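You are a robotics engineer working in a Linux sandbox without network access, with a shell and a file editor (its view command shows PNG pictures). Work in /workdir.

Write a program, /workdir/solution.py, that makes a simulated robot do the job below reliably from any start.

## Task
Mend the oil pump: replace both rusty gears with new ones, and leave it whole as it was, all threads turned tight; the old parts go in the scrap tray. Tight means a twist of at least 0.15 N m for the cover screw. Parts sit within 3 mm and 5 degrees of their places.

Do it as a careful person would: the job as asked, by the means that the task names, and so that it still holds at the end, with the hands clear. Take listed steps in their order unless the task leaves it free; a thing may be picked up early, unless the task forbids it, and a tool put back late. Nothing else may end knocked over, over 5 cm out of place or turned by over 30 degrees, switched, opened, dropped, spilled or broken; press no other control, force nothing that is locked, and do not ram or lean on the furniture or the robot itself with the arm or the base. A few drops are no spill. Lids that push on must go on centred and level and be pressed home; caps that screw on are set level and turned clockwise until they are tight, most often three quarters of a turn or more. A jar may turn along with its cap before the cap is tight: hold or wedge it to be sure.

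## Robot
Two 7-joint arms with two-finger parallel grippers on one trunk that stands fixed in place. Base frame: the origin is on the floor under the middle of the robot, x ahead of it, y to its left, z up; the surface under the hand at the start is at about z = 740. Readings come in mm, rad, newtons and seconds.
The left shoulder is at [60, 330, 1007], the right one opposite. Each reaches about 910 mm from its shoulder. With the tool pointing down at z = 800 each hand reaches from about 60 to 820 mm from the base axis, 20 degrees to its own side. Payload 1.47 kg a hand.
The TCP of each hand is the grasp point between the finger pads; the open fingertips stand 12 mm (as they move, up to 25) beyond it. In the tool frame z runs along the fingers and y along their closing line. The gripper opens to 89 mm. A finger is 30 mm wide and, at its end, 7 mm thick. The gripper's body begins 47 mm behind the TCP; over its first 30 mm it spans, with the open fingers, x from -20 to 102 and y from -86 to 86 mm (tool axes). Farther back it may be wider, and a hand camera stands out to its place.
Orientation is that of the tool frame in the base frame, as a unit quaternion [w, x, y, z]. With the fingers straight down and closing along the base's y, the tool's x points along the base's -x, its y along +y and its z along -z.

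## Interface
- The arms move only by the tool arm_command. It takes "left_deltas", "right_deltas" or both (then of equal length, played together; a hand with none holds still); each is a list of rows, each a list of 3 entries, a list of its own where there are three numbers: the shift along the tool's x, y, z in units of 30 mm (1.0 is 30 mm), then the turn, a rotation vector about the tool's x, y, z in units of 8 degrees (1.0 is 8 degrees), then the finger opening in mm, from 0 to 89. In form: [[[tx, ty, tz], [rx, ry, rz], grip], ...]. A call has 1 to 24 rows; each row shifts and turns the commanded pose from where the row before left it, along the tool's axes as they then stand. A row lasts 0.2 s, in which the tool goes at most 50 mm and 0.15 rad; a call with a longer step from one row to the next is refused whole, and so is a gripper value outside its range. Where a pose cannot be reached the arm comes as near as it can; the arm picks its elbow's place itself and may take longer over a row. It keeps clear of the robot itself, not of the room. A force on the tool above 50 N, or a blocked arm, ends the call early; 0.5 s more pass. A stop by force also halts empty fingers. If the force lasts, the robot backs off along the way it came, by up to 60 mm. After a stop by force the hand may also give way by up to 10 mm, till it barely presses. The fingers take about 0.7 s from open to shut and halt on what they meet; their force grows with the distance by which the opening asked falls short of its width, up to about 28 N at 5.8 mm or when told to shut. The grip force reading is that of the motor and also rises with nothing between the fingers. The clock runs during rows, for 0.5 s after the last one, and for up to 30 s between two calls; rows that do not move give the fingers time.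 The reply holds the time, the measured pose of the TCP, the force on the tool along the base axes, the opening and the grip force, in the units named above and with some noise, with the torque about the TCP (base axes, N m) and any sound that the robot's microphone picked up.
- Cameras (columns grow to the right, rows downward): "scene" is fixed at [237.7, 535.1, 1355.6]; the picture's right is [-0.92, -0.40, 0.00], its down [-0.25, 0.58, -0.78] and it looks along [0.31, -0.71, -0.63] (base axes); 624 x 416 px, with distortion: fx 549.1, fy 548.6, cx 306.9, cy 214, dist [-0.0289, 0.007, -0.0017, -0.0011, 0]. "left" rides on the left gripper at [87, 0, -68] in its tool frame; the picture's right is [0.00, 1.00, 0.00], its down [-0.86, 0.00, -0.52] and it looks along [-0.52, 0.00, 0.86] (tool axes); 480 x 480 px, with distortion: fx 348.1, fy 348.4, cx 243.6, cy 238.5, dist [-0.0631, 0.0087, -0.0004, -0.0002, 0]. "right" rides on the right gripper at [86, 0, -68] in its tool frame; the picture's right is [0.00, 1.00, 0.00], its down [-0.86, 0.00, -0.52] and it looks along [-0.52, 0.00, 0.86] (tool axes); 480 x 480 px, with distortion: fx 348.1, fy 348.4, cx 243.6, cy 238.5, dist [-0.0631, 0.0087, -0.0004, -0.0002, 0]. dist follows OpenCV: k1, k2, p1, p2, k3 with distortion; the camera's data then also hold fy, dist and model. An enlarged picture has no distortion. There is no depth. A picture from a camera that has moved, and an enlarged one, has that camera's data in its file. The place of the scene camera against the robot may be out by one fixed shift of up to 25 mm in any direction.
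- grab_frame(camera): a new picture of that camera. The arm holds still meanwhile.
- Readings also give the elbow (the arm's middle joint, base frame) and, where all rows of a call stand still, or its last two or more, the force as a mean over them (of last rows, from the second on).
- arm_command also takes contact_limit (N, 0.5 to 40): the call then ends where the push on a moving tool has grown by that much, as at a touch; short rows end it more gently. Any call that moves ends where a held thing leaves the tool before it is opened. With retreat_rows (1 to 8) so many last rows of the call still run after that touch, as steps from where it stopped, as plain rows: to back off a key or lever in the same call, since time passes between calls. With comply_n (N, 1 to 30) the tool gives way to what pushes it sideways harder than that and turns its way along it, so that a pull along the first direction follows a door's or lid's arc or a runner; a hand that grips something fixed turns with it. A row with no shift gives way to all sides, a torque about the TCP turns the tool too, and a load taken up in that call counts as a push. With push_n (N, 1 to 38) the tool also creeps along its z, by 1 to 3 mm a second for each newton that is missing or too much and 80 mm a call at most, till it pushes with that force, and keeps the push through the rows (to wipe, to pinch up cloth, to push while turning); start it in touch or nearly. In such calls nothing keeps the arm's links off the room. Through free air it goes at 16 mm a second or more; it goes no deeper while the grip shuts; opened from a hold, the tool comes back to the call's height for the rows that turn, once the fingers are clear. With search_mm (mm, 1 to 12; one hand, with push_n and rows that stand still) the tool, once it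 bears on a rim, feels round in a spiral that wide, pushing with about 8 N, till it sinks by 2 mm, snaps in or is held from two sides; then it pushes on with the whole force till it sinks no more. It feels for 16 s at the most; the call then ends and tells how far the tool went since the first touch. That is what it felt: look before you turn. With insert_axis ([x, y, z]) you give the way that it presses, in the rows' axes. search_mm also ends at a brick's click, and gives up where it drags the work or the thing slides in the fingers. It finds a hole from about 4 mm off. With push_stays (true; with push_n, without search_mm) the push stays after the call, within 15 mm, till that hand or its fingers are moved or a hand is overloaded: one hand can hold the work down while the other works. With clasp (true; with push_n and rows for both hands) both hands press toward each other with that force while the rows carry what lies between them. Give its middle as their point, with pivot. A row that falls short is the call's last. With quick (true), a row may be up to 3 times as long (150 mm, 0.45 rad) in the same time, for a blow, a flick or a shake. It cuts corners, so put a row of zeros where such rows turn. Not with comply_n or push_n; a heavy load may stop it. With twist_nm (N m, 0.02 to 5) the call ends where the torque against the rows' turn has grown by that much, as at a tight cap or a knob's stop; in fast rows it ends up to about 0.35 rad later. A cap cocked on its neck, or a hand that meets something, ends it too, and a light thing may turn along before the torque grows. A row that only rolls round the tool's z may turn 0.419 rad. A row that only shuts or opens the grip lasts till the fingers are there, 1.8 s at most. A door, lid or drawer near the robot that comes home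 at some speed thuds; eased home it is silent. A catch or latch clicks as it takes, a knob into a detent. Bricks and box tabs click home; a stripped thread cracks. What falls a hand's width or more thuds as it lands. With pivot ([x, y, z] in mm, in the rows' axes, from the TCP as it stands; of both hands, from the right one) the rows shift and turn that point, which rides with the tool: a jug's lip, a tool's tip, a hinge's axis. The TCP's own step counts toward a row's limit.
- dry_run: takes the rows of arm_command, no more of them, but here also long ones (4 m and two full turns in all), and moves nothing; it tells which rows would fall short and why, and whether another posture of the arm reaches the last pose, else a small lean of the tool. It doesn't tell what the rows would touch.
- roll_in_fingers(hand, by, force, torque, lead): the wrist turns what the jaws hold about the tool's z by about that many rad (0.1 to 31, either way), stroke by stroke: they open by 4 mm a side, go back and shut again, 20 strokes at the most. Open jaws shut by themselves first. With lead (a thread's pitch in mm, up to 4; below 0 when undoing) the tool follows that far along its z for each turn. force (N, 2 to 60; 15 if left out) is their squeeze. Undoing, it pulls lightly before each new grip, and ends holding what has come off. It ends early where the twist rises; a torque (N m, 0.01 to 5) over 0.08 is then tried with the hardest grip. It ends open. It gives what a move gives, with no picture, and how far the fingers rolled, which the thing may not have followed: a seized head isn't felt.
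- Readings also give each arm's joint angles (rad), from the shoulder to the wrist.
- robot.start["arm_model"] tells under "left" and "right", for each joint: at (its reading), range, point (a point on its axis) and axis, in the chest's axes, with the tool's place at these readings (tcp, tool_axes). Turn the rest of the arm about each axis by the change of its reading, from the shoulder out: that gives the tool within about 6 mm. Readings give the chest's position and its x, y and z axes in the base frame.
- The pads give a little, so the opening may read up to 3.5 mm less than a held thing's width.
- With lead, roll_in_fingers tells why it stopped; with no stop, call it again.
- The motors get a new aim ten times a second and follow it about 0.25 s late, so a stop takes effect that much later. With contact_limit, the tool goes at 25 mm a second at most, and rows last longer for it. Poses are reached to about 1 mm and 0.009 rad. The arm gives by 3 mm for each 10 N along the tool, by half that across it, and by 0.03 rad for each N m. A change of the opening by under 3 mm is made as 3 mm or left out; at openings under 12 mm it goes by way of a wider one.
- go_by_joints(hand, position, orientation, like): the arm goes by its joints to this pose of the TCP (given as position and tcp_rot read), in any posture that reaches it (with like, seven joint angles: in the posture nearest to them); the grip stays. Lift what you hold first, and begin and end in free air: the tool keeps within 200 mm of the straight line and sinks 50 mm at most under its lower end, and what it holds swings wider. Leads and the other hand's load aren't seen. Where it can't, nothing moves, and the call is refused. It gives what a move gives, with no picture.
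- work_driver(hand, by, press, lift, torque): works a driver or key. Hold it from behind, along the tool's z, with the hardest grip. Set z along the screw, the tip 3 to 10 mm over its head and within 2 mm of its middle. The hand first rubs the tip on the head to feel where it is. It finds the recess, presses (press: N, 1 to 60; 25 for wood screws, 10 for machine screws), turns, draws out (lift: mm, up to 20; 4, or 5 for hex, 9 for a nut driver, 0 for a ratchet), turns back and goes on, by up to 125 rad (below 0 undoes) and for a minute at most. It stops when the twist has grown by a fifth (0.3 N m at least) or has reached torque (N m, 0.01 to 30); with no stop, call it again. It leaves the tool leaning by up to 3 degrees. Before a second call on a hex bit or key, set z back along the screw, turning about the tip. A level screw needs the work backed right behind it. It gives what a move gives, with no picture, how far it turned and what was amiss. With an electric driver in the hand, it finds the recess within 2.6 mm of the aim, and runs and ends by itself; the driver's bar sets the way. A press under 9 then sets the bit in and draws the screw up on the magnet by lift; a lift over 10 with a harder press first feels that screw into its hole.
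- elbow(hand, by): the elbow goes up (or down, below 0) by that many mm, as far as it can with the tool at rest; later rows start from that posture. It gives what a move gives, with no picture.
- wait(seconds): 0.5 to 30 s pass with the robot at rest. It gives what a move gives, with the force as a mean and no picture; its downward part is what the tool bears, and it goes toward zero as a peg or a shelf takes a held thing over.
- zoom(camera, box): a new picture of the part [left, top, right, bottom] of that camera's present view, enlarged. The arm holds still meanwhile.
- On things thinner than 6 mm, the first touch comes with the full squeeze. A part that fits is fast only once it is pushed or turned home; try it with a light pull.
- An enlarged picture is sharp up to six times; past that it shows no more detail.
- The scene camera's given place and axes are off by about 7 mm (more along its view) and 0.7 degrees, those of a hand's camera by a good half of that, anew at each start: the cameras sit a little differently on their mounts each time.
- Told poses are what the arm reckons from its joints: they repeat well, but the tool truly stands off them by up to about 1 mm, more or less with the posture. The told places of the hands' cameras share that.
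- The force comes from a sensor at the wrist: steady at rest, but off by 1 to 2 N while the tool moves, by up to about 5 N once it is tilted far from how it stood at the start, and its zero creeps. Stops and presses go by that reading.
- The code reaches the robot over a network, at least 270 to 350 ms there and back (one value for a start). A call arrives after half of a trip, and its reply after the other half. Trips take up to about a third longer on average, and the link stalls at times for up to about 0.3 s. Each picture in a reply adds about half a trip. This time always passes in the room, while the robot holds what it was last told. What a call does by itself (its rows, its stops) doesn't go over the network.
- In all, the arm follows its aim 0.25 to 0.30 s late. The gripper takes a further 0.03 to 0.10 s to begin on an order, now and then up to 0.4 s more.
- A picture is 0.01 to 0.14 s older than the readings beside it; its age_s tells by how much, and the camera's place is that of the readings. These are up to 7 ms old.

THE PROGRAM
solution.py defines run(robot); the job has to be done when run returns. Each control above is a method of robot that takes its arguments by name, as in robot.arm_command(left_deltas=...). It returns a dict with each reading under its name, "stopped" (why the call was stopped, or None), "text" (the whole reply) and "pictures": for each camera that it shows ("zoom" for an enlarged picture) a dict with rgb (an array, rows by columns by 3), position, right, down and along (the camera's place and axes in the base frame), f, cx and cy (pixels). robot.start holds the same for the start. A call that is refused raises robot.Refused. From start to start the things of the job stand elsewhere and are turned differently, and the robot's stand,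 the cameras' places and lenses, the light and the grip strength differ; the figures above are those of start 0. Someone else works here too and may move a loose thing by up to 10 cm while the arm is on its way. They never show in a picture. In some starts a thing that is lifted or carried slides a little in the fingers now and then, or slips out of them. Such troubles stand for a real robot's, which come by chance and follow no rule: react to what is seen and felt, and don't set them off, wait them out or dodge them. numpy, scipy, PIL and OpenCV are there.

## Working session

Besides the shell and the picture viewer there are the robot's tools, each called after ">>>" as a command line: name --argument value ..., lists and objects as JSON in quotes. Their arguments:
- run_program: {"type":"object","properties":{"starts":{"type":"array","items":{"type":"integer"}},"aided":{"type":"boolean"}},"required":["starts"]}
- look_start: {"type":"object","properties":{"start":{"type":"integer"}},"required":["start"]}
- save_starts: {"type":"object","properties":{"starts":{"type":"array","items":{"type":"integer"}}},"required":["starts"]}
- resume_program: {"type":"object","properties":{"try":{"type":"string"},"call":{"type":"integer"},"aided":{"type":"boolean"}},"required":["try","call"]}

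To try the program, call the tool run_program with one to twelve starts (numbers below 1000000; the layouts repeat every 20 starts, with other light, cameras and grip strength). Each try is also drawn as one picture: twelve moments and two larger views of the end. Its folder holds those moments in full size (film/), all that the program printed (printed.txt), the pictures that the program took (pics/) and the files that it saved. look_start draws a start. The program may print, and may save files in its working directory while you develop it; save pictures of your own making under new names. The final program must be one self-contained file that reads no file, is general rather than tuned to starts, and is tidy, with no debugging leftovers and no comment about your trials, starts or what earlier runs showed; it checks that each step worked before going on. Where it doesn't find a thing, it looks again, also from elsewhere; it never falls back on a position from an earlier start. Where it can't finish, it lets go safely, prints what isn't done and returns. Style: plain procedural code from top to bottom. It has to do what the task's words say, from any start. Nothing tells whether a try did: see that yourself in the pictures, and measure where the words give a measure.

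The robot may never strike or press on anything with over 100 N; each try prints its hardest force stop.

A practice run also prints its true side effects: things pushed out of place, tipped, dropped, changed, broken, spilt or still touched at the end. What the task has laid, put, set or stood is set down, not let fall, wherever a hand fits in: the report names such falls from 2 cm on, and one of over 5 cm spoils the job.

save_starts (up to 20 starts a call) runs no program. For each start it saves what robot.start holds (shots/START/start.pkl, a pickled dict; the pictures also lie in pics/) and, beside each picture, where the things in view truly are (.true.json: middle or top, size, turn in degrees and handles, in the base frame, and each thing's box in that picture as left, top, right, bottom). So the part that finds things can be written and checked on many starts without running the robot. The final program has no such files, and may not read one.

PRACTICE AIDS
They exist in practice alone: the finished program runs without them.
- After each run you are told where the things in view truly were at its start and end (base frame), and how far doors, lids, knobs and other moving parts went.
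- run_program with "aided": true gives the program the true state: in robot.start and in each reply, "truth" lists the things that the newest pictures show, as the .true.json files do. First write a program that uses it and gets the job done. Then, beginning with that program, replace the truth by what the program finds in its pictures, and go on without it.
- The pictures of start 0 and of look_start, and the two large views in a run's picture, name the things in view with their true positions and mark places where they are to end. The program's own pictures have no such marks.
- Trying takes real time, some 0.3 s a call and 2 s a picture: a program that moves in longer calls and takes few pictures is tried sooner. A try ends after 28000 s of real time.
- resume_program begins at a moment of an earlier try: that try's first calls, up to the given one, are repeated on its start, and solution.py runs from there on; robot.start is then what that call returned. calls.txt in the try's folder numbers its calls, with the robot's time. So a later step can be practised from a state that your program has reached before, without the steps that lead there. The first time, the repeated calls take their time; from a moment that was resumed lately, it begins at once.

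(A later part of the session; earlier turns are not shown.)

```bash
cd /workdir && cat src/a_geometry.py src/b_seeing.py src/c_models.py
```

```text
import functools

import cv2
import numpy as np
from scipy import ndimage
from scipy.optimize import least_squares
from scipy.spatial import ConvexHull
from scipy.spatial.transform import Rotation

TABLE = 740.0
UP = np.array([0.0, 0.0, 1.0])


# ---------------------------------------------------------------- geometry

def turn(axis, degrees):
    """Rotation matrix about 'x', 'y' or 'z'."""
    return Rotation.from_euler(axis, degrees, degrees=True).as_matrix()


def spin(vector):
    """Rotation matrix of a rotation vector in degrees."""
    return Rotation.from_rotvec(vector, degrees=True).as_matrix()


def spin_of(matrix):
    return Rotation.from_matrix(matrix).as_rotvec(degrees=True)


def wrap(angle, period=360.0):
    return (angle + period / 2) % period - period / 2


def heading(vector):
    return np.degrees(np.arctan2(vector[1], vector[0]))


def length(vector):
    return float(np.linalg.norm(vector))


def at_height(point, z):
    return np.array([point[0], point[1], z], float)


def flat_pose(x, y, z, yaw):
    """A pose is a pair of position and rotation matrix."""
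    return np.array([x, y, z], float), turn('z', yaw)


def placed(pose, points):
    return np.asarray(points, float) @ pose[1].T + pose[0]


def local(pose, points):
    return (np.asarray(points, float) - pose[0]) @ pose[1]


def compose(a, b):
    return placed(a, b[0]), a[1] @ b[1]


def relative(a, b):
    return local(a, b[0]), a[1].T @ b[1]


def inverse(pose):
    return -pose[0] @ pose[1], pose[1].T


def raised(pose, height):
    return pose[0] + UP * height, pose[1]


def tilt_of(pose):
    return np.degrees(np.arccos(np.clip(pose[1][2, 2], -1, 1)))


def yaw_of(pose):
    return heading(pose[1][:, 0])


# ---------------------------------------------------------------- shapes

def circle(radius, x=0.0, y=0.0, corners=24):
    angles = np.arange(corners) * 2 * np.pi / corners
    return np.c_[x + radius * np.cos(angles), y + radius * np.sin(angles)]


def mirrored(*quarter):
    return np.array([(x * i, y * j) for x, y in quarter for i in (1, -1) for j in (1, -1)], float)


def box(xs, ys, zs):
    return np.array([(x, y, z) for x in xs for y in ys for z in zs], float)


def prism(outline, low, high):
    return np.vstack([np.c_[outline, np.full(len(outline), z)] for z in (low, high)])


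def lathe(*rings, x=0.0):
    """A round solid from its (radius, height) rings."""
    return np.vstack([np.c_[circle(radius, x), np.full(24, z)] for radius, z in rings])


def bore(radius, x, z):
    """A flat lens that stands for the rim of a hole."""
    return np.vstack([lathe((radius, z + 0.05), x=x), [x, 0, z + 0.6], [x, 0, z - 0.6]])


def shape(solids, spacing, above=-np.inf):
    """Convex solids, with their face planes and with sample points along their edges."""
    planes, samples = [], []
    for corners in solids:
        hull = ConvexHull(corners)
        planes.append(np.unique(hull.equations.round(5), axis=0))
        for face, others in enumerate(hull.neighbors):
            for k, other in enumerate(others):
                first, second = hull.equations[face, :3], hull.equations[other, :3]
                if other < face or first @ second > 0.9999:
                    continue
                a, b = corners[np.delete(hull.simplices[face], k)]
                count = int(np.ceil(length(b - a) / spacing))
                points = [a + (b - a) * (i + 0.5) / count for i in range(count)]
                samples += [[point, (b - a) / count, first, second] for point in points if point[2] > above]
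    points, steps, first, second = np.array(samples).transpose(1, 0, 2)
    return dict(solids=solids, planes=planes, points=points, steps=steps, first=first, second=second)


def corners_of(body, pose):
    return placed(pose, np.vstack(body['solids']))


def distances(body, pose, points):
    """From each point to the body; too small rather than too large, and below zero inside."""
    points = local(pose, points)
    return np.min([(points @ planes[:, :3].T + planes[:, 3]).max(1) for planes in body['planes']], axis=0)


def gap(one, other):
    """The distance between two pairs of body and pose."""
    return min(distances(*a, placed(b[1], b[0]['points'])).min() for a, b in ((one, other), (other, one)))


def seen_edges(body, pose, eye):
    """Indices of the edge samples that show from the eye, as outline or as a sharp crease."""
    eye = local(pose, eye)
    rays = eye - body['points']
    first, second = (body['first'] * rays).sum(1) > 0, (body['second'] * rays).sum(1) > 0
    sharp = (body['first'] * body['second']).sum(1) < 0.75
    index = np.flatnonzero((first != second) | (first & second & sharp))
    starts = body['points'][index]
    clear = np.ones(len(index), bool)
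    for planes in body['planes']:
        near, far = starts @ planes[:, :3].T + planes[:, 3] + 0.02, planes[:, :3] @ eye + planes[:, 3]
        crossing = near / np.where(near == far, 1e-9, near - far)
        enters = np.where(far < near, crossing, 0).max(1).clip(0)
        leaves = np.where(far >= near, crossing, 1).min(1)
        clear &= enters >= leaves
    return index[clear]


# ---------------------------------------------------------------- pictures and edge fitting

EDGE_CONTRAST = 0.035


def corrected(picture, correction):
    """The picture with its camera shifted (mm) and turned (degrees) in the camera's own axes."""
    return dict(picture, camera=compose(picture['camera'], (correction[:3], spin(correction[3:]))))


def to_pixels(picture, points):
    inside = local(picture['camera'], points)
    x, y = np.moveaxis(inside[..., :2] / np.maximum(inside[..., 2:], 1), -1, 0).clip(-1.5, 1.5)
    k1, k2, p1, p2 = picture['dist'][:4]
    square = x * x + y * y
    radial = 1 + k1 * square + k2 * square ** 2
    return np.stack([x * radial + 2 * p1 * x * y + p2 * (square + 2 * x * x),
                     y * radial + 2 * p2 * x * y + p1 * (square + 2 * y * y)], -1) * picture['focal'] + picture['centre']


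def sample(image, pixels, border=cv2.BORDER_CONSTANT):
    return cv2.remap(image, pixels.astype(np.float32), None, cv2.INTER_LINEAR, borderMode=border)


def ground(centre, half, step):
    """A level square of points about the centre, indexed by x and y."""
    offsets = np.arange(-round(half / step), round(half / step) + 1) * step
    return np.stack(np.meshgrid(offsets, offsets, [0.0], indexing='ij'), -1)[:, :, 0] + centre


def edge_field(picture, grid, step):
    """Edge directions of the picture laid on a level grid, as doubled angles of length 0 to 1."""
    pixels = to_pixels(picture, grid)
    coarseness = length(pixels[len(grid) // 2 + 1, len(grid) // 2] - pixels[len(grid) // 2, len(grid) // 2])
    image = sample(cv2.GaussianBlur(picture['image'], (0, 0), max(0.5, 0.45 * coarseness)), pixels, cv2.BORDER_REPLICATE)
    along, across = np.gradient(image, axis=(0, 1))
    field = np.dstack([(along ** 2 - across ** 2).sum(2), (2 * along * across).sum(2)]) / 3
    field /= np.linalg.norm(field, axis=2, keepdims=True) + EDGE_CONTRAST ** 2
    field *= sample(picture['open'], pixels)[..., None]
    return cv2.GaussianBlur(field.astype(np.float32), (0, 0), 0.7)


def search(body, poses, pictures, reach, step):
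    """Slides each pose level by up to reach; gives (match, pose) at the best place of each, best first."""
    middle = placed(poses[0], (body['points'].max(0) + body['points'].min(0)) / 2)
    size = int(0.62 * length(np.ptp(body['points'], axis=0)) / step) + 2
    span = int(reach / step)
    grid = ground(middle, (size + span) * step, step)
    fields = [edge_field(picture, grid, step) for picture in pictures]
    results = []
    for pose in poses:
        total, weight = 0, 0
        for picture, field in zip(pictures, fields):
            eye = picture['camera'][0]
            index = seen_edges(body, pose, eye)
            ends = [placed(pose, body['points'][index] + side * body['steps'][index]) - eye for side in (-0.5, 0.5)]
            a, b = [(eye + end * (middle[2] - eye[2]) / end[:, 2:] - middle)[:, :2] / step for end in ends]
            dx, dy = (b - a).T
            sizes = np.hypot(dx, dy) + 1e-6
            cells = np.round((a + b) / 2).astype(int).clip(-size, size) + size
            pattern = np.zeros((2 * size + 1, 2 * size + 1, 2), np.float32)
            np.add.at(pattern, tuple(cells.T), np.c_[dy * dy - dx * dx, -2 * dx * dy] / sizes[:, None])
            total = total + cv2.matchTemplate(field, pattern, cv2.TM_CCORR)
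            weight += sizes.sum()
        best = np.array(np.unravel_index(total.argmax(), total.shape))
        results.append((total.max() / weight, (pose[0] + np.r_[(best - span) * step, 0], pose[1])))
    return sorted(results, key=lambda result: -result[0])


def trace_edges(body, pose, picture, reach):
    """Looks across each visible edge, up to reach mm to both sides, for its place in the picture."""
    index = seen_edges(body, pose, picture['camera'][0])
    points = body['points'][index]
    pixels = to_pixels(picture, placed(pose, points))
    along = to_pixels(picture, placed(pose, points + body['steps'][index])) - pixels
    sizes = np.linalg.norm(along, axis=1) + 1e-6
    normals = along[:, ::-1] * [1, -1] / sizes[:, None]
    scale = picture['focal'][0] / length(placed(pose, points.mean(0)) - picture['camera'][0])
    width = max(reach * scale, 1.5)
    offsets = np.arange(-np.ceil(width) - 2, np.ceil(width) + 2.1, 0.5)
    lines = pixels[:, None] + offsets[:, None] * normals[:, None]
    colours = sum(sample(picture['image'], lines + side * along[:, None], cv2.BORDER_REPLICATE) for side in (-0.33, 0, 0.33)) / 3
    contrast = np.sqrt((ndimage.gaussian_filter1d(colours, 1.6, axis=1, order=1, mode='nearest') ** 2).mean(2)) * 4
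    peaks = contrast[:, 1:-1] * (contrast[:, 1:-1] >= contrast[:, :-2]) * (contrast[:, 1:-1] > contrast[:, 2:])
    best = (np.sqrt(peaks) * np.exp(-(offsets[1:-1] / width) ** 2)).argmax(1) + 1
    before, top, after = (contrast[np.arange(len(best)), best + i] for i in (-1, 0, 1))
    shifts = offsets[best] + 0.5 * ((after - before) / (2 * (2 * top - before - after) + 1e-9)).clip(-0.5, 0.5)
    shown = sample(picture['open'], pixels[:, None])[:, 0] * sizes / scale
    strength = top ** 2 / (top ** 2 + EDGE_CONTRAST ** 2) * (abs(shifts) < width)
    return dict(points=points, pixels=pixels + shifts[:, None] * normals, normals=normals / scale,
                weights=shown * strength, shown=shown, misses=shifts / scale, grain=max(0.25, 0.6 / scale))


def fit(body, arrange, spreads, reaches, numbers=None):
    """Finds the numbers for which arrange(numbers), a pose and its pictures, puts the body's edges on those seen.

    Gives the numbers and the share of the edges that were met."""
    spreads = np.array(spreads, float)
    numbers = np.zeros(len(spreads)) if numbers is None else numbers
    for reach in reaches:
        pose, pictures = arrange(numbers)
        traces = [trace_edges(body, pose, picture, reach) for picture in pictures]

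        def misses(trial):
            pose, pictures = arrange(trial)
            parts = [0.5 * trial / spreads]
            for picture, trace in zip(pictures, traces):
                miss = ((to_pixels(picture, placed(pose, trace['points'])) - trace['pixels']) * trace['normals']).sum(1)
                soft = max(trace['grain'], 0.35 * reach)
                parts.append(np.sign(miss) * soft * np.sqrt(trace['weights'] * np.log1p((miss / soft) ** 2)))
            return np.concatenate(parts)

        numbers = least_squares(misses, numbers, x_scale=spreads, max_nfev=6).x
    pose, pictures = arrange(numbers)
    traces = [trace_edges(body, pose, picture, reaches[-1]) for picture in pictures]
    met = sum(trace['weights'] @ np.exp(-0.5 * (trace['misses'] / trace['grain'] / 1.5) ** 2) for trace in traces)
    return numbers, met / (sum(trace['shown'].sum() for trace in traces) + 1)


def nudged(pose, numbers):
    """The pose shifted by x, y and turned about z, and with six numbers also raised and leaned."""
    x, y, yaw, z, lean_x, lean_y = np.r_[numbers, 0, 0, 0][:6]
    return pose[0] + [x, y, z], spin([lean_x, lean_y, yaw]) @ pose[1]


def settle(body, pose, pictures, reaches, spreads=(5, 5, 8)):
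    numbers, share = fit(body, lambda numbers: (nudged(pose, numbers), pictures), spreads, reaches)
    return share, nudged(pose, numbers)


def camera_error(body, pose, pictures):
    """From views of one fixed body with the hand rolled differently: (share, camera correction, body's pose)."""
    def arrange(numbers):
        return nudged(pose, numbers[:3]), [corrected(picture, numbers[3:]) for picture in pictures]

    spreads = np.array([5, 5, 3, 5, 5, 8, 0.5, 0.5, 0.5])
    corners = body['points'][::15]
    targets = []
    for picture in pictures:
        rough = search(body, [nudged(pose, [0, 0, yaw]) for yaw in (0, -3, 3)], [picture], 30, 1.5)[0][1]
        targets.append(to_pixels(picture, placed(settle(body, rough, [picture], [5, 3, 2, 1], (5, 5, 3, 8, 1, 1))[1], corners)))

    def misses(numbers):
        pose, views = arrange(numbers)
        pixels = [to_pixels(view, placed(pose, corners)) for view in views]
        return np.r_[0.2 * (np.array(pixels) - targets).ravel(), numbers / spreads]

    numbers = least_squares(misses, np.zeros(9), x_scale=spreads, loss='soft_l1', f_scale=0.5).x
    numbers, share = fit(body, arrange, spreads, [2.5, 1.5, 1, 0.7], numbers)
    return share, numbers[3:], arrange(numbers)[0]


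# ---------------------------------------------------------------- the things of the job (mm)

SCREW_SPAN, SEAT_SPAN, PITCH = 44.5, 15.0, 1.25
HOUSING_TOP, PLATE_TOP, COVER_TOP = 56.0, 62.0, 78.0
HEAD_HEIGHT, SOCKET_DEPTH, THREAD_LENGTH = 8.0, 4.9, 8.0
GEAR_SEAT, KEY_DEPTH = 48.0, 5.5
OUTLINE = mirrored((26, 26.8), (33, 25), (53.5, 7), (55.1, 0))
BASE = [prism(mirrored((80, 55)), 0, 10), prism(circle(10, 0, 34.5), -39.5, 39.5)[:, [0, 2, 1]]]
BASE += [prism(circle(4.9, x, y, 6), 10, 16.5) for x, y in mirrored((69, 44))]
SIDES = (-1, 1)


def boss(z):
    return np.vstack([prism(mirrored((23.6, 6.2), (21, 9.2)), z, z + 11.5), prism(mirrored((21, 6.4)), z, z + 15)])


def heads(z):
    return [prism(circle(6.4, side * SCREW_SPAN), z, z + HEAD_HEIGHT) for side in SIDES]


PUMP_COVERED = shape(BASE + [prism(OUTLINE, 10, COVER_TOP), prism(mirrored((21, 6.4)), COVER_TOP, 93)], 3)
PUMP_SHUT = shape(PUMP_COVERED['solids'] + heads(COVER_TOP), 3)
PUMP_PLATED = shape(BASE + [prism(OUTLINE, 10, PLATE_TOP)] + [bore(5.2, side * SCREW_SPAN, PLATE_TOP) for side in SIDES]
                    + [lathe((6, PLATE_TOP), (6, 71), (5, 72), x=side * SEAT_SPAN) for side in SIDES], 3)
PUMP_OPEN = shape(BASE + [prism(OUTLINE, 10, HOUSING_TOP)] + [bore(radius, side * x, HOUSING_TOP) for side in SIDES
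                                                              for radius, x in ((4.2, SCREW_SPAN), (19.6, SEAT_SPAN))], 3)
PLATE = shape([prism(OUTLINE, 0, 6)] + [bore(radius, side * x, 6) for side in SIDES
                                        for radius, x in ((5.2, SCREW_SPAN), (7, SEAT_SPAN))], 3)
COVER = shape([prism(OUTLINE, 0, 16), boss(16)], 3)
HEAD = shape([lathe((6.4, -HEAD_HEIGHT), (6.4, -0.6), (5.8, 0)), bore(3.7, 0, 0)], 1.5)

TOOTH = np.vstack([prism(np.array([(r, side * half) for r, half in rim for side in SIDES]), low, high) for rim, low, high in (
    (((10.5, 1.2), (14.5, 1.3), (17.9, 0.45)), -12.2, 7), (((10.5, 1.1), (14.5, 1.15), (17.35, 0.25)), -13.5, 8.5))])
GEAR_SOLIDS = [TOOTH @ turn('z', 36 * k).T for k in range(10)]
GEAR_SOLIDS += [lathe((11, -13.5), (11, 8.5)), lathe((5, -24.5), (6, -23.5), (6, 23.5), (5, 24.5))]
GEAR, GEAR_SEATED = shape(GEAR_SOLIDS, 2.5), shape(GEAR_SOLIDS, 2, above=7.5)
GEAR_RESTS = (0, 44, 90, 125, 180)

KEY_HANDLE = np.vstack([prism(mirrored((8, 3.05), (3.5, 8)), -27.2, 27.2), prism(mirrored((4, 3)), -31.9, 31.9)])
KEY = shape([KEY_HANDLE[:, ::-1] + [0, 0, 76.3], prism(circle(3.4, corners=6), 0, 70)], 2)
KEY_BLOCK = shape([prism(mirrored((30, 30)), 0, 39.5)], 3)
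GEAR_BLOCK = shape([prism(mirrored((55, 50)), 0, 30)], 4)
TRAY = shape([box((-60, 60), (-55, 55), (0, 4))] + [box((side * 56, side * 60), (-55, 55), (0, 30)) for side in SIDES]
             + [box((-60, 60), (side * 51, side * 55), (0, 30)) for side in SIDES], 4)
LEAFLET = shape([(sheet - [0, 0, 66]) @ turn('y', 30).T + [0, 0, 57] for sheet in (
    box((0, 1), (-85, 335), (0, 141)), box((-0.1, 0), (-68.5, 68.5), (19, 113)), box((-0.1, 0), (76, 229), (8, 141)))], 6)


BODIES = {'cover': COVER, 'plate': PLATE, 'gear': GEAR, 'key': KEY, 'key block': KEY_BLOCK, 'tray': TRAY}
BULKS = {kind: shape(solids, 10) for kind, solids in {
    'pump': BASE + [prism(OUTLINE, 10, HOUSING_TOP)],
    'cover': COVER['solids'] + [prism(circle(6.5, side * SCREW_SPAN, corners=8), -16, 40) for side in SIDES],
    'plate': PLATE['solids'][:1],
    'gear': [prism(circle(18.3, corners=12), -13.5, 8.5), prism(circle(6.2, corners=8), -24.5, 24.5)],
    'key': KEY['solids'], 'key block': KEY_BLOCK['solids'], 'gear block': GEAR_BLOCK['solids'], 'tray': TRAY['solids'],
    'leaflet': [np.array([(x, y, z) for x, z in ((-35, 0), (118, 266), (162, 0)) for y in (-87, 337)], float)]}.items()}


def fingertip(opening):
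    """How far the fingers reach beyond the TCP."""
    return np.interp(opening, (0, 25, 40, 55, 70, 89), (24.8, 25.4, 24.2, 22.2, 18.7, 12.4))


def hand_solids(opening):
    """The gripper in its tool frame: fingertips, fingers and knuckles, then body, camera and wrist."""
    tip = fingertip(opening)
    solids = []
    for side in SIDES:
        inner = side * opening / 2
        solids += [box((-15, 15), (inner, inner + side * 7), (tip - 8, tip)),
                   box((-15, 15), (inner, inner + side * 14), (tip - 40, tip - 8)),
                   box((-19, 19), (inner + side * 3, inner + side * 40), (-47, tip - 38))]
    return solids + [box((-22, 104), (-45, 45), (-100, -47)), box((-22, 40), (-86, 86), (-100, -47)),
                     box((-78, 60), (-55, 55), (-200, -110)), prism(circle(115, corners=8), -310, -205)]


@functools.cache
def hand_bulk(opening):
    return shape(hand_solids(opening), 12)
```

```bash
cd /workdir && cat src/d_finding.py src/e_motion.py
```

```text
# ---------------------------------------------------------------- finding things in pictures

def without(picture, solids, margin=0):
    """The picture with the parts that these solids cover left out."""
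    shown = picture['open'].copy()
    for corners in solids:
        outline = cv2.convexHull(to_pixels(picture, corners).round().astype(np.int32))
        cv2.fillConvexPoly(shown, outline, 0)
        cv2.polylines(shown, [outline], True, 0, 2 * margin + 1)
    return dict(picture, open=shown)


def tints(picture):
    """Log ratios of red to green and of green to blue, counted from the bench's own colour."""
    image = np.log(cv2.GaussianBlur(picture['image'], (0, 0), 1) + 0.02)
    ratios = image[..., :2] - image[..., 1:]
    light = image[..., 1] * picture['open'] - 9 * (1 - picture['open'])
    return ratios - np.median(ratios[light > np.percentile(light, 60)], axis=0)


def colour_cue(low, high):
    return lambda picture: ((tints(picture) > low) & (tints(picture) < high)).all(2).astype(np.float32)


def metal_cue(picture):
    """How crowded with crisp edges the picture is."""
    grey = cv2.GaussianBlur(picture['image'].mean(2), (0, 0), 0.6)
    crisp = abs(grey - cv2.GaussianBlur(grey, (0, 0), 1.5)) / np.median(grey[picture['open'] > 0])
    return (crisp / 0.06).clip(0, 1) ** 2


def likely_places(pictures, cue, grid, radius, count):
    """The points of a level grid where most views show the cue, strongest first."""
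    radius /= length(grid[1, 0] - grid[0, 0])
    total, views = 0, 0
    for picture in pictures:
        pixels = to_pixels(picture, grid)
        shown = sample(picture['open'], pixels)
        total, views = total + shown * sample(cue(picture), pixels), views + shown
    score = ndimage.gaussian_filter(total, radius / 2) / (ndimage.gaussian_filter(views, radius / 2) + 0.5)
    peaks = np.argwhere((score == ndimage.maximum_filter(score, int(3 * radius))) & (score > 0.03))
    return [grid[i, j] for i, j in sorted(peaks, key=lambda peak: -score[tuple(peak)])[:count]]


def match(body, poses, pictures, reach, step, spreads=(5, 5, 8, 1.5)):
    """Share of edges met and pose, for the best of these poses once slid and fitted."""
    rough = search(body, poses, pictures, reach, step)[0][1]
    return settle(body, rough, pictures, step * np.array([2.5, 1.5, 0.9, 0.5]), spreads)


def showing(pictures, point):
    pixels = [to_pixels(picture, np.array([[point]])) for picture in pictures]
    return [picture for picture, pixel in zip(pictures, pixels) if sample(picture['open'], pixel)[0, 0] > 0.5]


BLUE = colour_cue((-0.5, -0.6), (-0.06, -0.15))
RED = colour_cue((0.3, -0.4), (1.5, 0.1))
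WOOD = colour_cue((0.07, 0.05), (0.3, 0.4))
LOOKS = {
    'pump': (PUMP_SHUT, BLUE, 10, 70, range(-180, 0, 10)),
    'tray': (TRAY, RED, 10, 55, range(-180, 0, 6)),
    'gear block': (GEAR_BLOCK, WOOD, 30, 50, range(-180, 0, 6)),
    'key block': (KEY_BLOCK, WOOD, 35, 28, range(-135, -45, 9)),
    'leaflet': (LEAFLET, BLUE, 57, 45, range(-36, 37, 4))}


def discover(name, pictures):
    """Tries a thing's shape wherever the pictures show its colour; gives the best share and pose."""
    body, cue, height, radius, yaws = LOOKS[name]
    best = 0, None
    for point in likely_places(pictures, cue, ground([600, 0, TABLE + height], 500, 4), radius, 4):
        views = showing(pictures, point)
        for reach in (45, 10) if views else ():
            share, pose = match(body, [flat_pose(*point[:2], TABLE, yaw) for yaw in yaws], views, reach, 2.5)
            point = pose[0]
            best = max(best, (share, pose), key=lambda found: found[0])
    return best


def resting_gear(point, tilt, yaw, roll=18):
    """A gear that rests at this point with its long stub tilted from the vertical."""
    rotation = turn('z', yaw) @ turn('y', tilt) @ turn('z', roll)
    return point - UP * (np.vstack(GEAR_SOLIDS) @ rotation[2]).min(), rotation


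def match_gear(pictures, point, reach):
    """Tries all the ways in which a gear can rest near the point."""
    found = []
    for tilt, roll in [(tilt, 18) for tilt in GEAR_RESTS] + [(90, 0)]:
        yaws = range(0, 360, 10) if tilt % 180 else range(0, 36, 6)
        found.append(match(GEAR, [resting_gear(point, tilt, yaw, roll) for yaw in yaws], pictures, reach, 0.8, (3, 3, 6, 1.5, 2, 2)))
    return max(found, key=lambda result: result[0])


# ---------------------------------------------------------------- the robot

SHOULDERS = {'left': np.array([60.0, 330.0, 1007.0]), 'right': np.array([60.0, -330.0, 1007.0])}
OUTWARD = {'left': 1, 'right': -1}
HANDS = tuple(SHOULDERS)
DOWN = np.diag([-1.0, 1.0, -1.0])

state = {}    # the robot, its latest reply, the hand in use and what that hand holds
things = {}   # name: pose, for all that is known and not in the hand
fitted = {}   # name: pose in the pump's frame, for the parts that sit in the pump


class Mishap(Exception):
    """A step did not come out as it should; the message says what was seen or felt."""


def kind_of(name):
    return 'gear' if name.startswith(('old gear', 'new gear')) else name


def call(control, **arguments):
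    reply = getattr(state['robot'], control)(**arguments)
    if 'time_s' in reply:
        state.update(reply=reply, at_rest=control == 'wait')
    return reply


def reading(name, hand=None):
    return np.array(state['reply'][f"{hand or state['hand']}_{name}"], float)


def tool(hand=None):
    return reading('position', hand), Rotation.from_quat(np.roll(reading('tcp_rot', hand), -1)).as_matrix()


def come_to_rest():
    if not state['at_rest']:
        call('wait', seconds=0.5)


def hand_pose(position, yaw, pitch=0):
    """A tool that points down; a pitch above zero lifts the side with the camera."""
    return np.array(position, float), turn('z', yaw) @ turn('y', pitch) @ DOWN


def rolled_pose(hand, position, roll):
    """The same with the yaw counted from the arm's own direction."""
    return hand_pose(position, heading(position - SHOULDERS[hand]) + roll)


def arm_state(hand, pose):
    """The reach that the arm has to spare at this pose, and the wrist's roll, which cannot pass 0 or 360."""
    x, y, z = local(pose, SHOULDERS[hand]) + [0, 0, 247]
    return 638 - np.hypot(np.hypot(x, y) - 76, z), heading([x, y]) % 360


def within_reach(hand, pose, spare=4):
    """The pose, drawn level toward the shoulder as far as needed."""
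    inward = at_height(SHOULDERS[hand] - pose[0], 0)
    for _ in range(6):
        pose = pose[0] + max(0, spare - arm_state(hand, pose)[0]) * inward / length(inward), pose[1]
    return pose


def reaching(point, hands=HANDS):
    """The hands that can work straight down on this point."""
    return [hand for hand in hands if arm_state(hand, hand_pose(at_height(point, TABLE + 150), 0))[0] > 4]


def stance(pose, roll):
    """Six numbers that a move can blend: the position, the yaw as the wrist counts it, and the lean."""
    quaternion = Rotation.from_matrix(pose[1] @ DOWN).as_quat()
    yaw = 2 * heading([quaternion[3], quaternion[2]])
    about = heading(pose[0] - SHOULDERS[state['hand']]) + roll
    return np.r_[pose[0], about + wrap(yaw - about), spin_of(turn('z', -yaw) @ pose[1] @ DOWN)[:2]]


def stances(goal):
    """The stance of the hand in use, now and at the goal."""
    roll = 180 + OUTWARD[state['hand']] * np.degrees(reading('joint angles')[6])
    return stance(tool(), roll), stance(goal, arm_state(state['hand'], goal)[1])


def line(start, end, step=40):
    """The poses of the rows from one stance to another."""
    change = end - start
    count = max(1, int(np.ceil(max(length(change[:3]) / step, (abs(change[3]) + length(change[4:])) / 8.2))))
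    blends = [start + change * (i + 1) / count for i in range(count)]
    return [(blend[:3], turn('z', blend[3]) @ spin([*blend[4:], 0]) @ DOWN) for blend in blends]


def row(shift=(0, 0, 0), rotation=(0, 0, 0), opening=None):
    return [[float(mm) / 30 for mm in shift], [float(degrees) / 8 for degrees in rotation],
            float(state['opening'] if opening is None else opening)]


def rows_through(poses):
    steps = [relative(a, b) for a, b in zip([tool()] + poses, poses)]
    return [row(shift, spin_of(rotation)) for shift, rotation in steps]


def play(rows, **limits):
    """Runs rows on the hand in use; gives the reason if they were stopped."""
    for first in range(0, len(rows), 24):
        stopped = call('arm_command', **{state['hand'] + '_deltas': rows[first:first + 24]}, **limits)['stopped']
        if state['held'] and (reading('width') < state['width'] - 6 or 'left the tool' in (stopped or '')):
            name, state['held'] = state['held'], None
            things[name] = compose(tool(), state['hold'])
            state['astray'].add(name)
            raise Mishap(f'the {name} has left the fingers')
        if stopped:
            return stopped
    return None


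def move(goal, step=40, **limits):
    """Goes straight to the goal; gives the reason if it was stopped."""
    start, end = stances(goal)
    end[3] = start[3] + wrap(end[3] - start[3])
    return play(rows_through(line(start, end, step)), **limits)


def set_opening(opening):
    state['opening'] = opening
    play([row()])


def moving_bulks(pose, opening):
    bulks = [(hand_bulk(int(opening)), pose)]
    return bulks + [(BULKS[kind_of(state['held'])], compose(pose, state['hold']))] if state['held'] else bulks


def room(bulks, ignore=()):
    """The least distance from these bodies to the known things."""
    return min([gap(bulk, (BULKS[kind_of(name)], pose)) for bulk in bulks for name, pose in things.items()
                if name not in ignore], default=np.inf)


def lowest(bulks):
    return min(corners_of(*bulk)[:, 2].min() for bulk in bulks)


def travel(goal, opening=None):
    """Goes up, over and down to the goal at the lowest clear height; empty fingers take the opening on the way."""
    hand = state['hand']
    start, end = stances(goal)
    widths = [state['width']] if state['held'] else {state['opening'], opening or state['opening']}
    for height in np.arange(min(start[2], end[2]), 1120, 12):
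        corners = [start] + [np.r_[ends[:2], max(ends[2], height), ends[3:]] for ends in (start, end)] + [end]
        rise, over, fall = ([within_reach(hand, pose, 2) for pose in line(a, b)] for a, b in zip(corners, corners[1:]))
        sweep = (moving_bulks(pose, width) for pose in line(corners[1], corners[2], 25) + rise[-1:] for width in widths)
        if all(lowest(bulks) > TABLE + 12 and room(bulks) > 16 for bulks in sweep):
            break
    rise = rise + rise[-1:] if corners[1][2] > start[2] + 1 else []
    fall = over[-1:] + fall if corners[2][2] > end[2] + 1 else []
    rows = rows_through(rise + over + fall)
    if opening is not None:
        state['opening'] = opening
        rows[len(rise):] = [[shift, rotation, float(opening)] for shift, rotation, _ in rows[len(rise):]]
    stopped = play(rows)
    shift, rotation = relative(tool(), goal)
    if stopped or length(shift) > 8 or length(spin_of(rotation)) > 4:
        state['failed'].append(goal)
        raise Mishap(f'the {hand} hand did not get to its goal ({stopped or "it fell short"})')


def park():
    outward = OUTWARD[state['hand']]
    travel(hand_pose([280, 400 * outward, 1080], 50 * outward), 60)


def use(hand):
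    """One hand works at a time while the other waits aside."""
    if hand != state['hand']:
        park()
        state.update(hand=hand, opening=60)


def ease(hand, pose, opening, ignore=()):
    """How comfortable this pose is for the hand, by room, reach and turning; None where it will not do."""
    spare, roll = arm_state(hand, pose)
    spare = min(spare, arm_state(hand, raised(pose, 55))[0])
    bulks, lean = moving_bulks(pose, opening), 180 - tilt_of(pose)
    if spare < 3 or not 20 < roll < 340 or lowest(bulks[:1]) < TABLE + lean / 10:
        return None
    if any(length(pose[0][:2] - failed[0][:2]) < 15 and length(spin_of(pose[1].T @ failed[1])) < 12 for failed in state['failed']):
        return None
    free = room(bulks, ignore)
    if free < 2:
        return None
    effort = abs(roll - arm_state(hand, tool(hand))[1]) / 90 + lean / 8 + 3 * (hand != state['hand'])
    return min(free, 18) + min(spare, 30) / 5 - effort


def easiest(hands, poses, opening, ignore=()):
    """The best pair of hand and pose, or None."""
    scored = [(ease(hand, pose, opening, ignore), hand, pose) for hand in hands for pose in poses]
    best = max((entry for entry in scored if entry[0] is not None), key=lambda entry: entry[0], default=None)
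    return best and best[1:]


# ---------------------------------------------------------------- looking

def axes_of(data):
    return Rotation.from_matrix(np.array([data['right'], data['down'], data['along']], float).T).as_matrix()


def lens_of(data):
    return dict(focal=np.array([data['f'], data.get('fy', data['f'])]), centre=np.array([data['cx'], data['cy']]),
                dist=data.get('dist', np.zeros(5)), frame=len(data['rgb']))


def picture_from(hand, data):
    """A hand camera's picture with its corrected place, and with the fingers left out."""
    mount = state['mounts'][hand]
    pose = reading('position', hand), axes_of(data) @ mount[1].T
    image = data['rgb'].astype(np.float32) / 160
    picture = dict(lens_of(data), image=image, tool=pose, camera=compose(pose, mount),
                   open=np.pad(np.ones(image.shape[:2], np.float32)[2:-2, 2:-2], 2))
    fingers = [placed(pose, solid) for solid in hand_solids(reading('width', hand))[:6]]
    return without(corrected(picture, state['corrections'][hand]), fingers, 2)


def look(points=None):
    """A picture by the hand in use, enlarged round the points if there are any."""
    hand = state['hand']
    come_to_rest()
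    if points is None:
        return picture_from(hand, call('grab_frame', camera=hand)['pictures'][hand])
    view = dict(state['lenses'][hand], camera=compose(tool(), state['mounts'][hand]))
    pixels, frame = to_pixels(corrected(view, state['corrections'][hand]), points), view['frame']
    half = int(np.clip(np.ptp(pixels, axis=0).max() / 2 + 8, frame / 12, frame / 2))
    x, y = (int(np.clip(middle, half, frame - half)) for middle in (pixels.min(0) + pixels.max(0)) / 2)
    return picture_from(hand, call('zoom', camera=hand, box=[x - half, y - half, x + half, y + half])['pictures']['zoom'])


def around(point, radius):
    return point + radius * np.vstack([np.eye(3), -np.eye(3)])


def apart_from(picture, names, margin=3):
    """The picture with these things left out."""
    return without(picture, [placed(things[name], solid) for name in names for solid in BULKS[kind_of(name)]['solids']], margin)
```

```bash
cd /workdir && cat src/f_handling.py
```

```text
# ---------------------------------------------------------------- keeping track of things

def pump_point(x, z):
    return placed(things['pump'], [x, 0, z])


def place_pump(pose):
    things['pump'] = at_height(pose[0], TABLE), pose[1]
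    things.update({name: compose(things['pump'], seat) for name, seat in fitted.items()})


def past_load(picture):
    """The picture with what the hand holds left out."""
    if not state['held']:
        return picture
    kind, pose = kind_of(state['held']), compose(picture['tool'], state['hold'])
    return without(picture, [placed(pose, solid) for solid in BULKS[kind]['solids']], 4)


def measure_pump(picture):
    """The arm's own errors change with its posture, so the pump is measured anew before each fine move."""
    body = PUMP_COVERED if 'cover' in fitted else PUMP_PLATED if 'plate' in fitted else PUMP_OPEN
    share, pose = match(body, [things['pump']], [past_load(picture)], 5, 1, (3, 3, 1, 1.5))
    if share < 0.3:
        raise Mishap('the pump does not look as it should')
    place_pump(pose)


def measure_hold(*pictures):
    """Measures how the held thing sits in the fingers; it may have slid."""
    kind, hold = kind_of(state['held']), state['hold']

    def slid(numbers):
        return hold[0] + numbers[:3], spin(numbers[3:]) @ hold[1]

    numbers, share = fit(BODIES[kind], lambda numbers: (compose(pictures[0]['tool'], slid(numbers)), pictures),
                         (2, 0.7, 5, 0.5, 2, 5 if kind == 'gear' else 1), (4, 2.5, 1.5, 0.8, 0.5))
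    if share > 0.3:
        state['hold'] = slid(numbers)


def measure_loose(name, picture):
    """Checks that a loose thing still is where it was seen, and measures its place exactly."""
    kind, known = kind_of(name), things[name]
    step, spreads = (0.8, (3, 3, 6, 1.5, 2, 2)) if kind == 'gear' else (1, (3, 3, 3, 1.5))
    share, pose = match(BODIES[kind], [nudged(known, [0, 0, yaw]) for yaw in (0, -4, 4)], [past_load(picture)], 7, step, spreads)
    if share < 0.45:
        state['astray'].add(name)
        raise Mishap(f'the {name} is no longer where it was')
    things[name] = nudged(known, [*(pose[0] - known[0])[:2], spin_of(pose[1] @ known[1].T)[2]])


def go_over(point, height):
    """Yields twice, with the hand over the point and its camera on two different sides."""
    hands = reaching(point) or [max(HANDS, key=lambda hand: arm_state(hand, hand_pose(point, 0))[0])]
    use(state['hand'] if state['hand'] in hands or state['held'] else hands[0])
    hand = state['hand']
    near_end = 1 if arm_state(hand, tool())[1] < 180 else -1
    for roll in (35, 110):
        pose = rolled_pose(hand, at_height(point, TABLE + height), near_end * roll)
        travel(within_reach(hand, pose, 12), None if state['held'] else 80)
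        yield


def inspect_gear(name, point):
    """Looks closely at a place; notes how the gear rests there, if it does."""
    pictures = [look(around(at_height(point, TABLE + 22), 40)) for _ in go_over(point, 132)]
    share, pose = match_gear(pictures, at_height(point, TABLE), 16)
    if share > 0.45:
        things[name] = raised(pose, TABLE - corners_of(GEAR, pose)[:, 2].min())
    return share > 0.45


def match_key(pictures):
    """Notes the key if it stands in its block."""
    block = things['key block'][0]
    poses = [flat_pose(*block[:2], TABLE + KEY_DEPTH, yaw) for yaw in range(-180, 0, 8)]
    share, pose = match(KEY, poses, pictures, 8, 1.5)
    if share > 0.35:
        things['key'] = at_height(pose[0], TABLE + KEY_DEPTH), pose[1]
    return share > 0.35


def seek(name):
    """Looks round for a thing that was moved or has slipped away, each time from another place."""
    names = [name] if name != 'key' else ['key', 'key block']
    last = things[names[-1]]
    centre = last[0] + [(0, 0, 0), (-90, 0, 0), (0, 120, 0), (0, -120, 0)][state['searches'] % 4]
    state['searches'] += 1
    others = [other for other in things if other not in names and other not in state['astray']]
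    pictures = [apart_from(past_load(look()), others) for _ in go_over(centre, 290)]
    if kind_of(name) == 'gear':
        points = likely_places(pictures, metal_cue, ground(at_height(centre, TABLE + 22), 150, 2), 18, 3)
        found = any(inspect_gear(name, point) for point in points)
    else:
        period = 90 if names[-1] == 'key block' else 180
        poses = [flat_pose(*centre[:2], TABLE, yaw_of(last) + yaw) for yaw in range(-period // 2, period // 2, 5)]
        share, pose = match(BODIES[names[-1]], poses, pictures, 140, 2)
        found = share > 0.45
        if found:
            things[names[-1]] = at_height(pose[0], TABLE), pose[1]
            found = name != 'key' or match_key(pictures)
    if not found:
        raise Mishap(f'the {name} is not to be seen')
    state['astray'].discard(name)
    state['searches'] = 0


# ---------------------------------------------------------------- taking and putting

def upright_grips(name):
    """The grips by which a thing can be fitted, as groups of (opening, width, tool poses), best group first."""
    kind, pose = kind_of(name), things[name]
    if kind == 'gear':
        yaws = yaw_of(things['pump']) + np.array([0, 180]) if name in fitted else range(0, 360, 15)
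        poses = [hand_pose(placed(pose, [0, 0, 36]), yaw) for yaw in yaws]
        return [(28, 12, poses)] if tilt_of(pose) < 12 else []
    if kind == 'key':
        return [(40, 16, [hand_pose(placed(pose, [0, 0, 69.5]), yaw_of(pose) + half) for half in (0, 180)])]
    height = 26 if kind == 'cover' else 23.4 + 0.6 * state['tries'] if name in fitted else 23
    return [(opening, 54, [hand_pose(placed(pose, [x, 0, height]), yaw_of(pose) + half) for x in shifts for half in (0, 180)])
            for opening, shifts in ((70, [0]), (62, [0]), (62, [-14, 14]))]


def pitches_for(axis, tilts):
    """The pitches of the tool that bring an axis, given in the tool's frame, to one of these tilts."""
    x, _, z = DOWN @ axis
    pitches = {round(wrap(side * tilt - heading([z, x])), 1) for tilt in tilts for side in SIDES}
    return [pitch for pitch in pitches if -27 < pitch < 52]


def body_grips(name):
    """Grips across a gear's teeth; in the first groups the wrist can then tip it to its next rest."""
    pose = things[name]
    tilt, middle = tilt_of(pose), placed(pose, [0, 0, -2.5])
    next_rest = max([rest for rest in GEAR_RESTS if rest < tilt - 15], default=0)

    def grips(opening, width, yaws, tipping):
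        rotations = [hand_pose(middle, heading(pose[1][:, 2]) + yaw, pitch)[1] for yaw in yaws for pitch in range(-24, 49, 8)]
        return opening, width, [(middle + rotation @ [shift, 0, 7 - fingertip(width)], rotation)
                                for rotation in rotations for shift in ((0,) if opening > 50 else (0, -6, 6))
                                if not tipping or pitches_for(rotation.T @ pose[1][:, 2], [next_rest])]

    if not 15 < tilt < 165:
        return [grips(opening, 35, range(0, 360, 20), True) for opening in (56, 46)]
    groups = [grips(56, 35, (0, 180), True), grips(46, 35, (0, 180), True), grips(46, 35, (0, 180), False),
              grips(56, 35, (-20, 20, 160, 200), False)]
    return groups + [grips(62, 51, (-90, 90), False)] if abs(tilt - 90) < 15 else groups


def choose_grip(name, hands, groups):
    """The hand, tool pose, opening and width from the first group that has room, or None."""
    for opening, width, poses in groups:
        choice = easiest(hands, poses, opening, (name, 'pump') if name in fitted else (name,))
        if choice:
            return *choice, opening, width
    return None


def take(name, choice):
    """Looks again from just above, grips, and lifts while feeling for resistance."""
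    if not choice:
        raise Mishap(f'no hand has room to take the {name}')
    hand, grip, opening, width = choice
    use(hand)
    planned = things[name]
    outline = corners_of(BULKS[kind_of(name)], planned)
    hover = max(30, outline[:, 2].max() + 10 - lowest(moving_bulks(grip, opening)))
    travel(raised(grip, hover), opening)
    if name in fitted:
        measure_pump(look(around(pump_point(0, HOUSING_TOP), 60)))
    else:
        measure_loose(name, look(outline))
    grip = compose(things[name], relative(planned, grip))
    if length((grip[0] - tool()[0])[:2]) > 1.5:
        move(raised(grip, hover))
        come_to_rest()
    trouble = None
    if move(grip, 5, contact_limit=4) and tool()[0][2] > grip[0][2] + 2.5:
        trouble = 'the fingers met something on the way down'
    else:
        set_opening(0)
        gripped, hold = reading('width'), relative(tool(), things[name])
        if abs(gripped - width) > 5:
            trouble = f'the fingers shut to {gripped:.0f} mm'
        elif move(raised(tool(), 36), contact_limit=10) or reading('width') < gripped - 6:
            trouble = 'it did not come up'
            move(grip, 3, contact_limit=4)
    if trouble:
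        set_opening(opening)
        move(raised(tool(), hover))
        if name not in fitted:
            state['astray'].add(name)
            state['failed'].append(grip)
        raise Mishap(f'could not take the {name}: {trouble}')
    state.update(held=name, hold=(hold[0] * [1, 0, 1], hold[1]), width=gripped, release=opening)
    del things[name]
    fitted.pop(name, None)


def holding_at(pose):
    """The tool pose that puts the held thing at this pose."""
    return compose(pose, inverse(state['hold']))


def let_go():
    name, state['held'] = state['held'], None
    things[name] = compose(tool(), state['hold'])
    set_opening(state['release'])


def standing_at(point, rotation):
    """The pose with this rotation of the tool in which the held thing rests on the point."""
    thing = point, rotation @ state['hold'][1]
    return holding_at(raised(thing, point[2] - corners_of(BODIES[kind_of(state['held'])], thing)[:, 2].min()))


def rest_on(goal):
    """Lowers the held thing until it is felt to stand, and only then lets go."""
    move(raised(goal, 9))
    touched = move(raised(goal, -6), 2.5, contact_limit=3)
    if not touched or tool()[0][2] > goal[0][2] + 7:
        move(raised(goal, 40))
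        state['failed'].append(raised(goal, 1))
        raise Mishap(f"the {state['held']} did not come to rest at the height of its place")
    let_go()


def free_spots(hands):
    """Bare places of the bench round the pump that the hand in use and one of these can reach, roomiest first."""
    spots = things['pump'][0] + box(range(-175, 80, 18), range(-234, 250, 18), [3])
    spots = np.array([spot for spot in spots if reaching(spot, hands) and reaching(spot, [state['hand']])])
    space = np.min([distances(BULKS[kind_of(name)], pose, spots) for name, pose in things.items()], axis=0)
    stretch = np.min([np.linalg.norm((spots - SHOULDERS[hand])[:, :2], axis=1) for hand in hands], axis=0)
    score = space.clip(0, 100) - 0.2 * (stretch - 600).clip(0) - 0.08 * np.linalg.norm(spots - tool()[0], axis=1)
    return [at_height(spot, TABLE) for spot in spots[np.argsort(-score)[:14]]]


def set_down(hands):
    """Puts the held thing on a free spot within reach of these hands, a gear as upright as the wrist allows."""
    name, spots = state['held'], free_spots(hands)
    axis = state['hold'][1][:, 2]
    rests = GEAR_RESTS if kind_of(name) == 'gear' else (0,)
    options = [pitches_for(axis, [rest]) for rest in rests] if abs(axis[1]) < 0.7 else [[0]]
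    for pitches in options:
        poses = [raised(standing_at(spot, hand_pose(spot, yaw, pitch)[1]), 1)
                 for spot in spots for yaw in range(0, 360, 30) for pitch in pitches]
        choice = easiest([state['hand']], poses, state['release'])
        if choice:
            break
    else:
        raise Mishap(f'there is no room to set the {name} down')
    spot = at_height(compose(choice[1], state['hold'])[0], TABLE)
    travel(raised(choice[1], 30))
    measure_hold(look(corners_of(BODIES[kind_of(name)], compose(tool(), state['hold']))))
    rest_on(standing_at(spot, choice[1][1]))
    if kind_of(name) != 'gear':
        things[name] = flat_pose(*things[name][0][:2], TABLE, yaw_of(things[name]))
    elif not inspect_gear(name, spot):
        state['astray'].add(name)
        raise Mishap(f'the {name} did not stay where it was put')


def stand(name, hands):
    """Regrasps a thing until it rests upright where one of these hands can take it; gives that grip."""
    for _ in range(6):
        if state['held'] != name:
            choice = choose_grip(name, hands, upright_grips(name))
            if choice:
                return choice
            loose_gear = kind_of(name) == 'gear' and name not in fitted
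            take(name, choose_grip(name, HANDS, upright_grips(name) + (body_grips(name) if loose_gear else [])))
        set_down(hands)
    raise Mishap(f'the {name} will not stand upright')


def fetch(name, hands):
    """Ends with the thing held upright in one of these hands."""
    by_teeth = kind_of(name) == 'gear' and state['width'] > 20
    if state['held'] != name or state['hand'] not in hands or by_teeth:
        take(name, stand(name, hands))


def press_home(goal, slack, force, twists=(0,)):
    """Lowers the tool to the goal; where the held thing lands on a rim, lifts it and tries close by."""
    offsets = [np.r_[spot, twist] for spots in ([(0, 0)], circle(1, corners=6)) for twist in twists for spot in spots]
    move(raised(goal, tool()[0][2] - goal[0][2] - 3))
    come_to_rest()
    move(raised(goal, -2.5), 2, contact_limit=force)
    for before, after in zip(offsets, offsets[1:]):
        if tool()[0][2] < goal[0][2] + slack:
            break
        move(nudged(tool(), [*(after - before), 3]), 2)
        move(raised(tool(), goal[0][2] - 2.5 - tool()[0][2]), 2, contact_limit=force)
    if tool()[0][2] > goal[0][2] + slack:
        move(raised(tool(), 30), 10)
        raise Mishap(f"the {state['held']} does not go in")
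```

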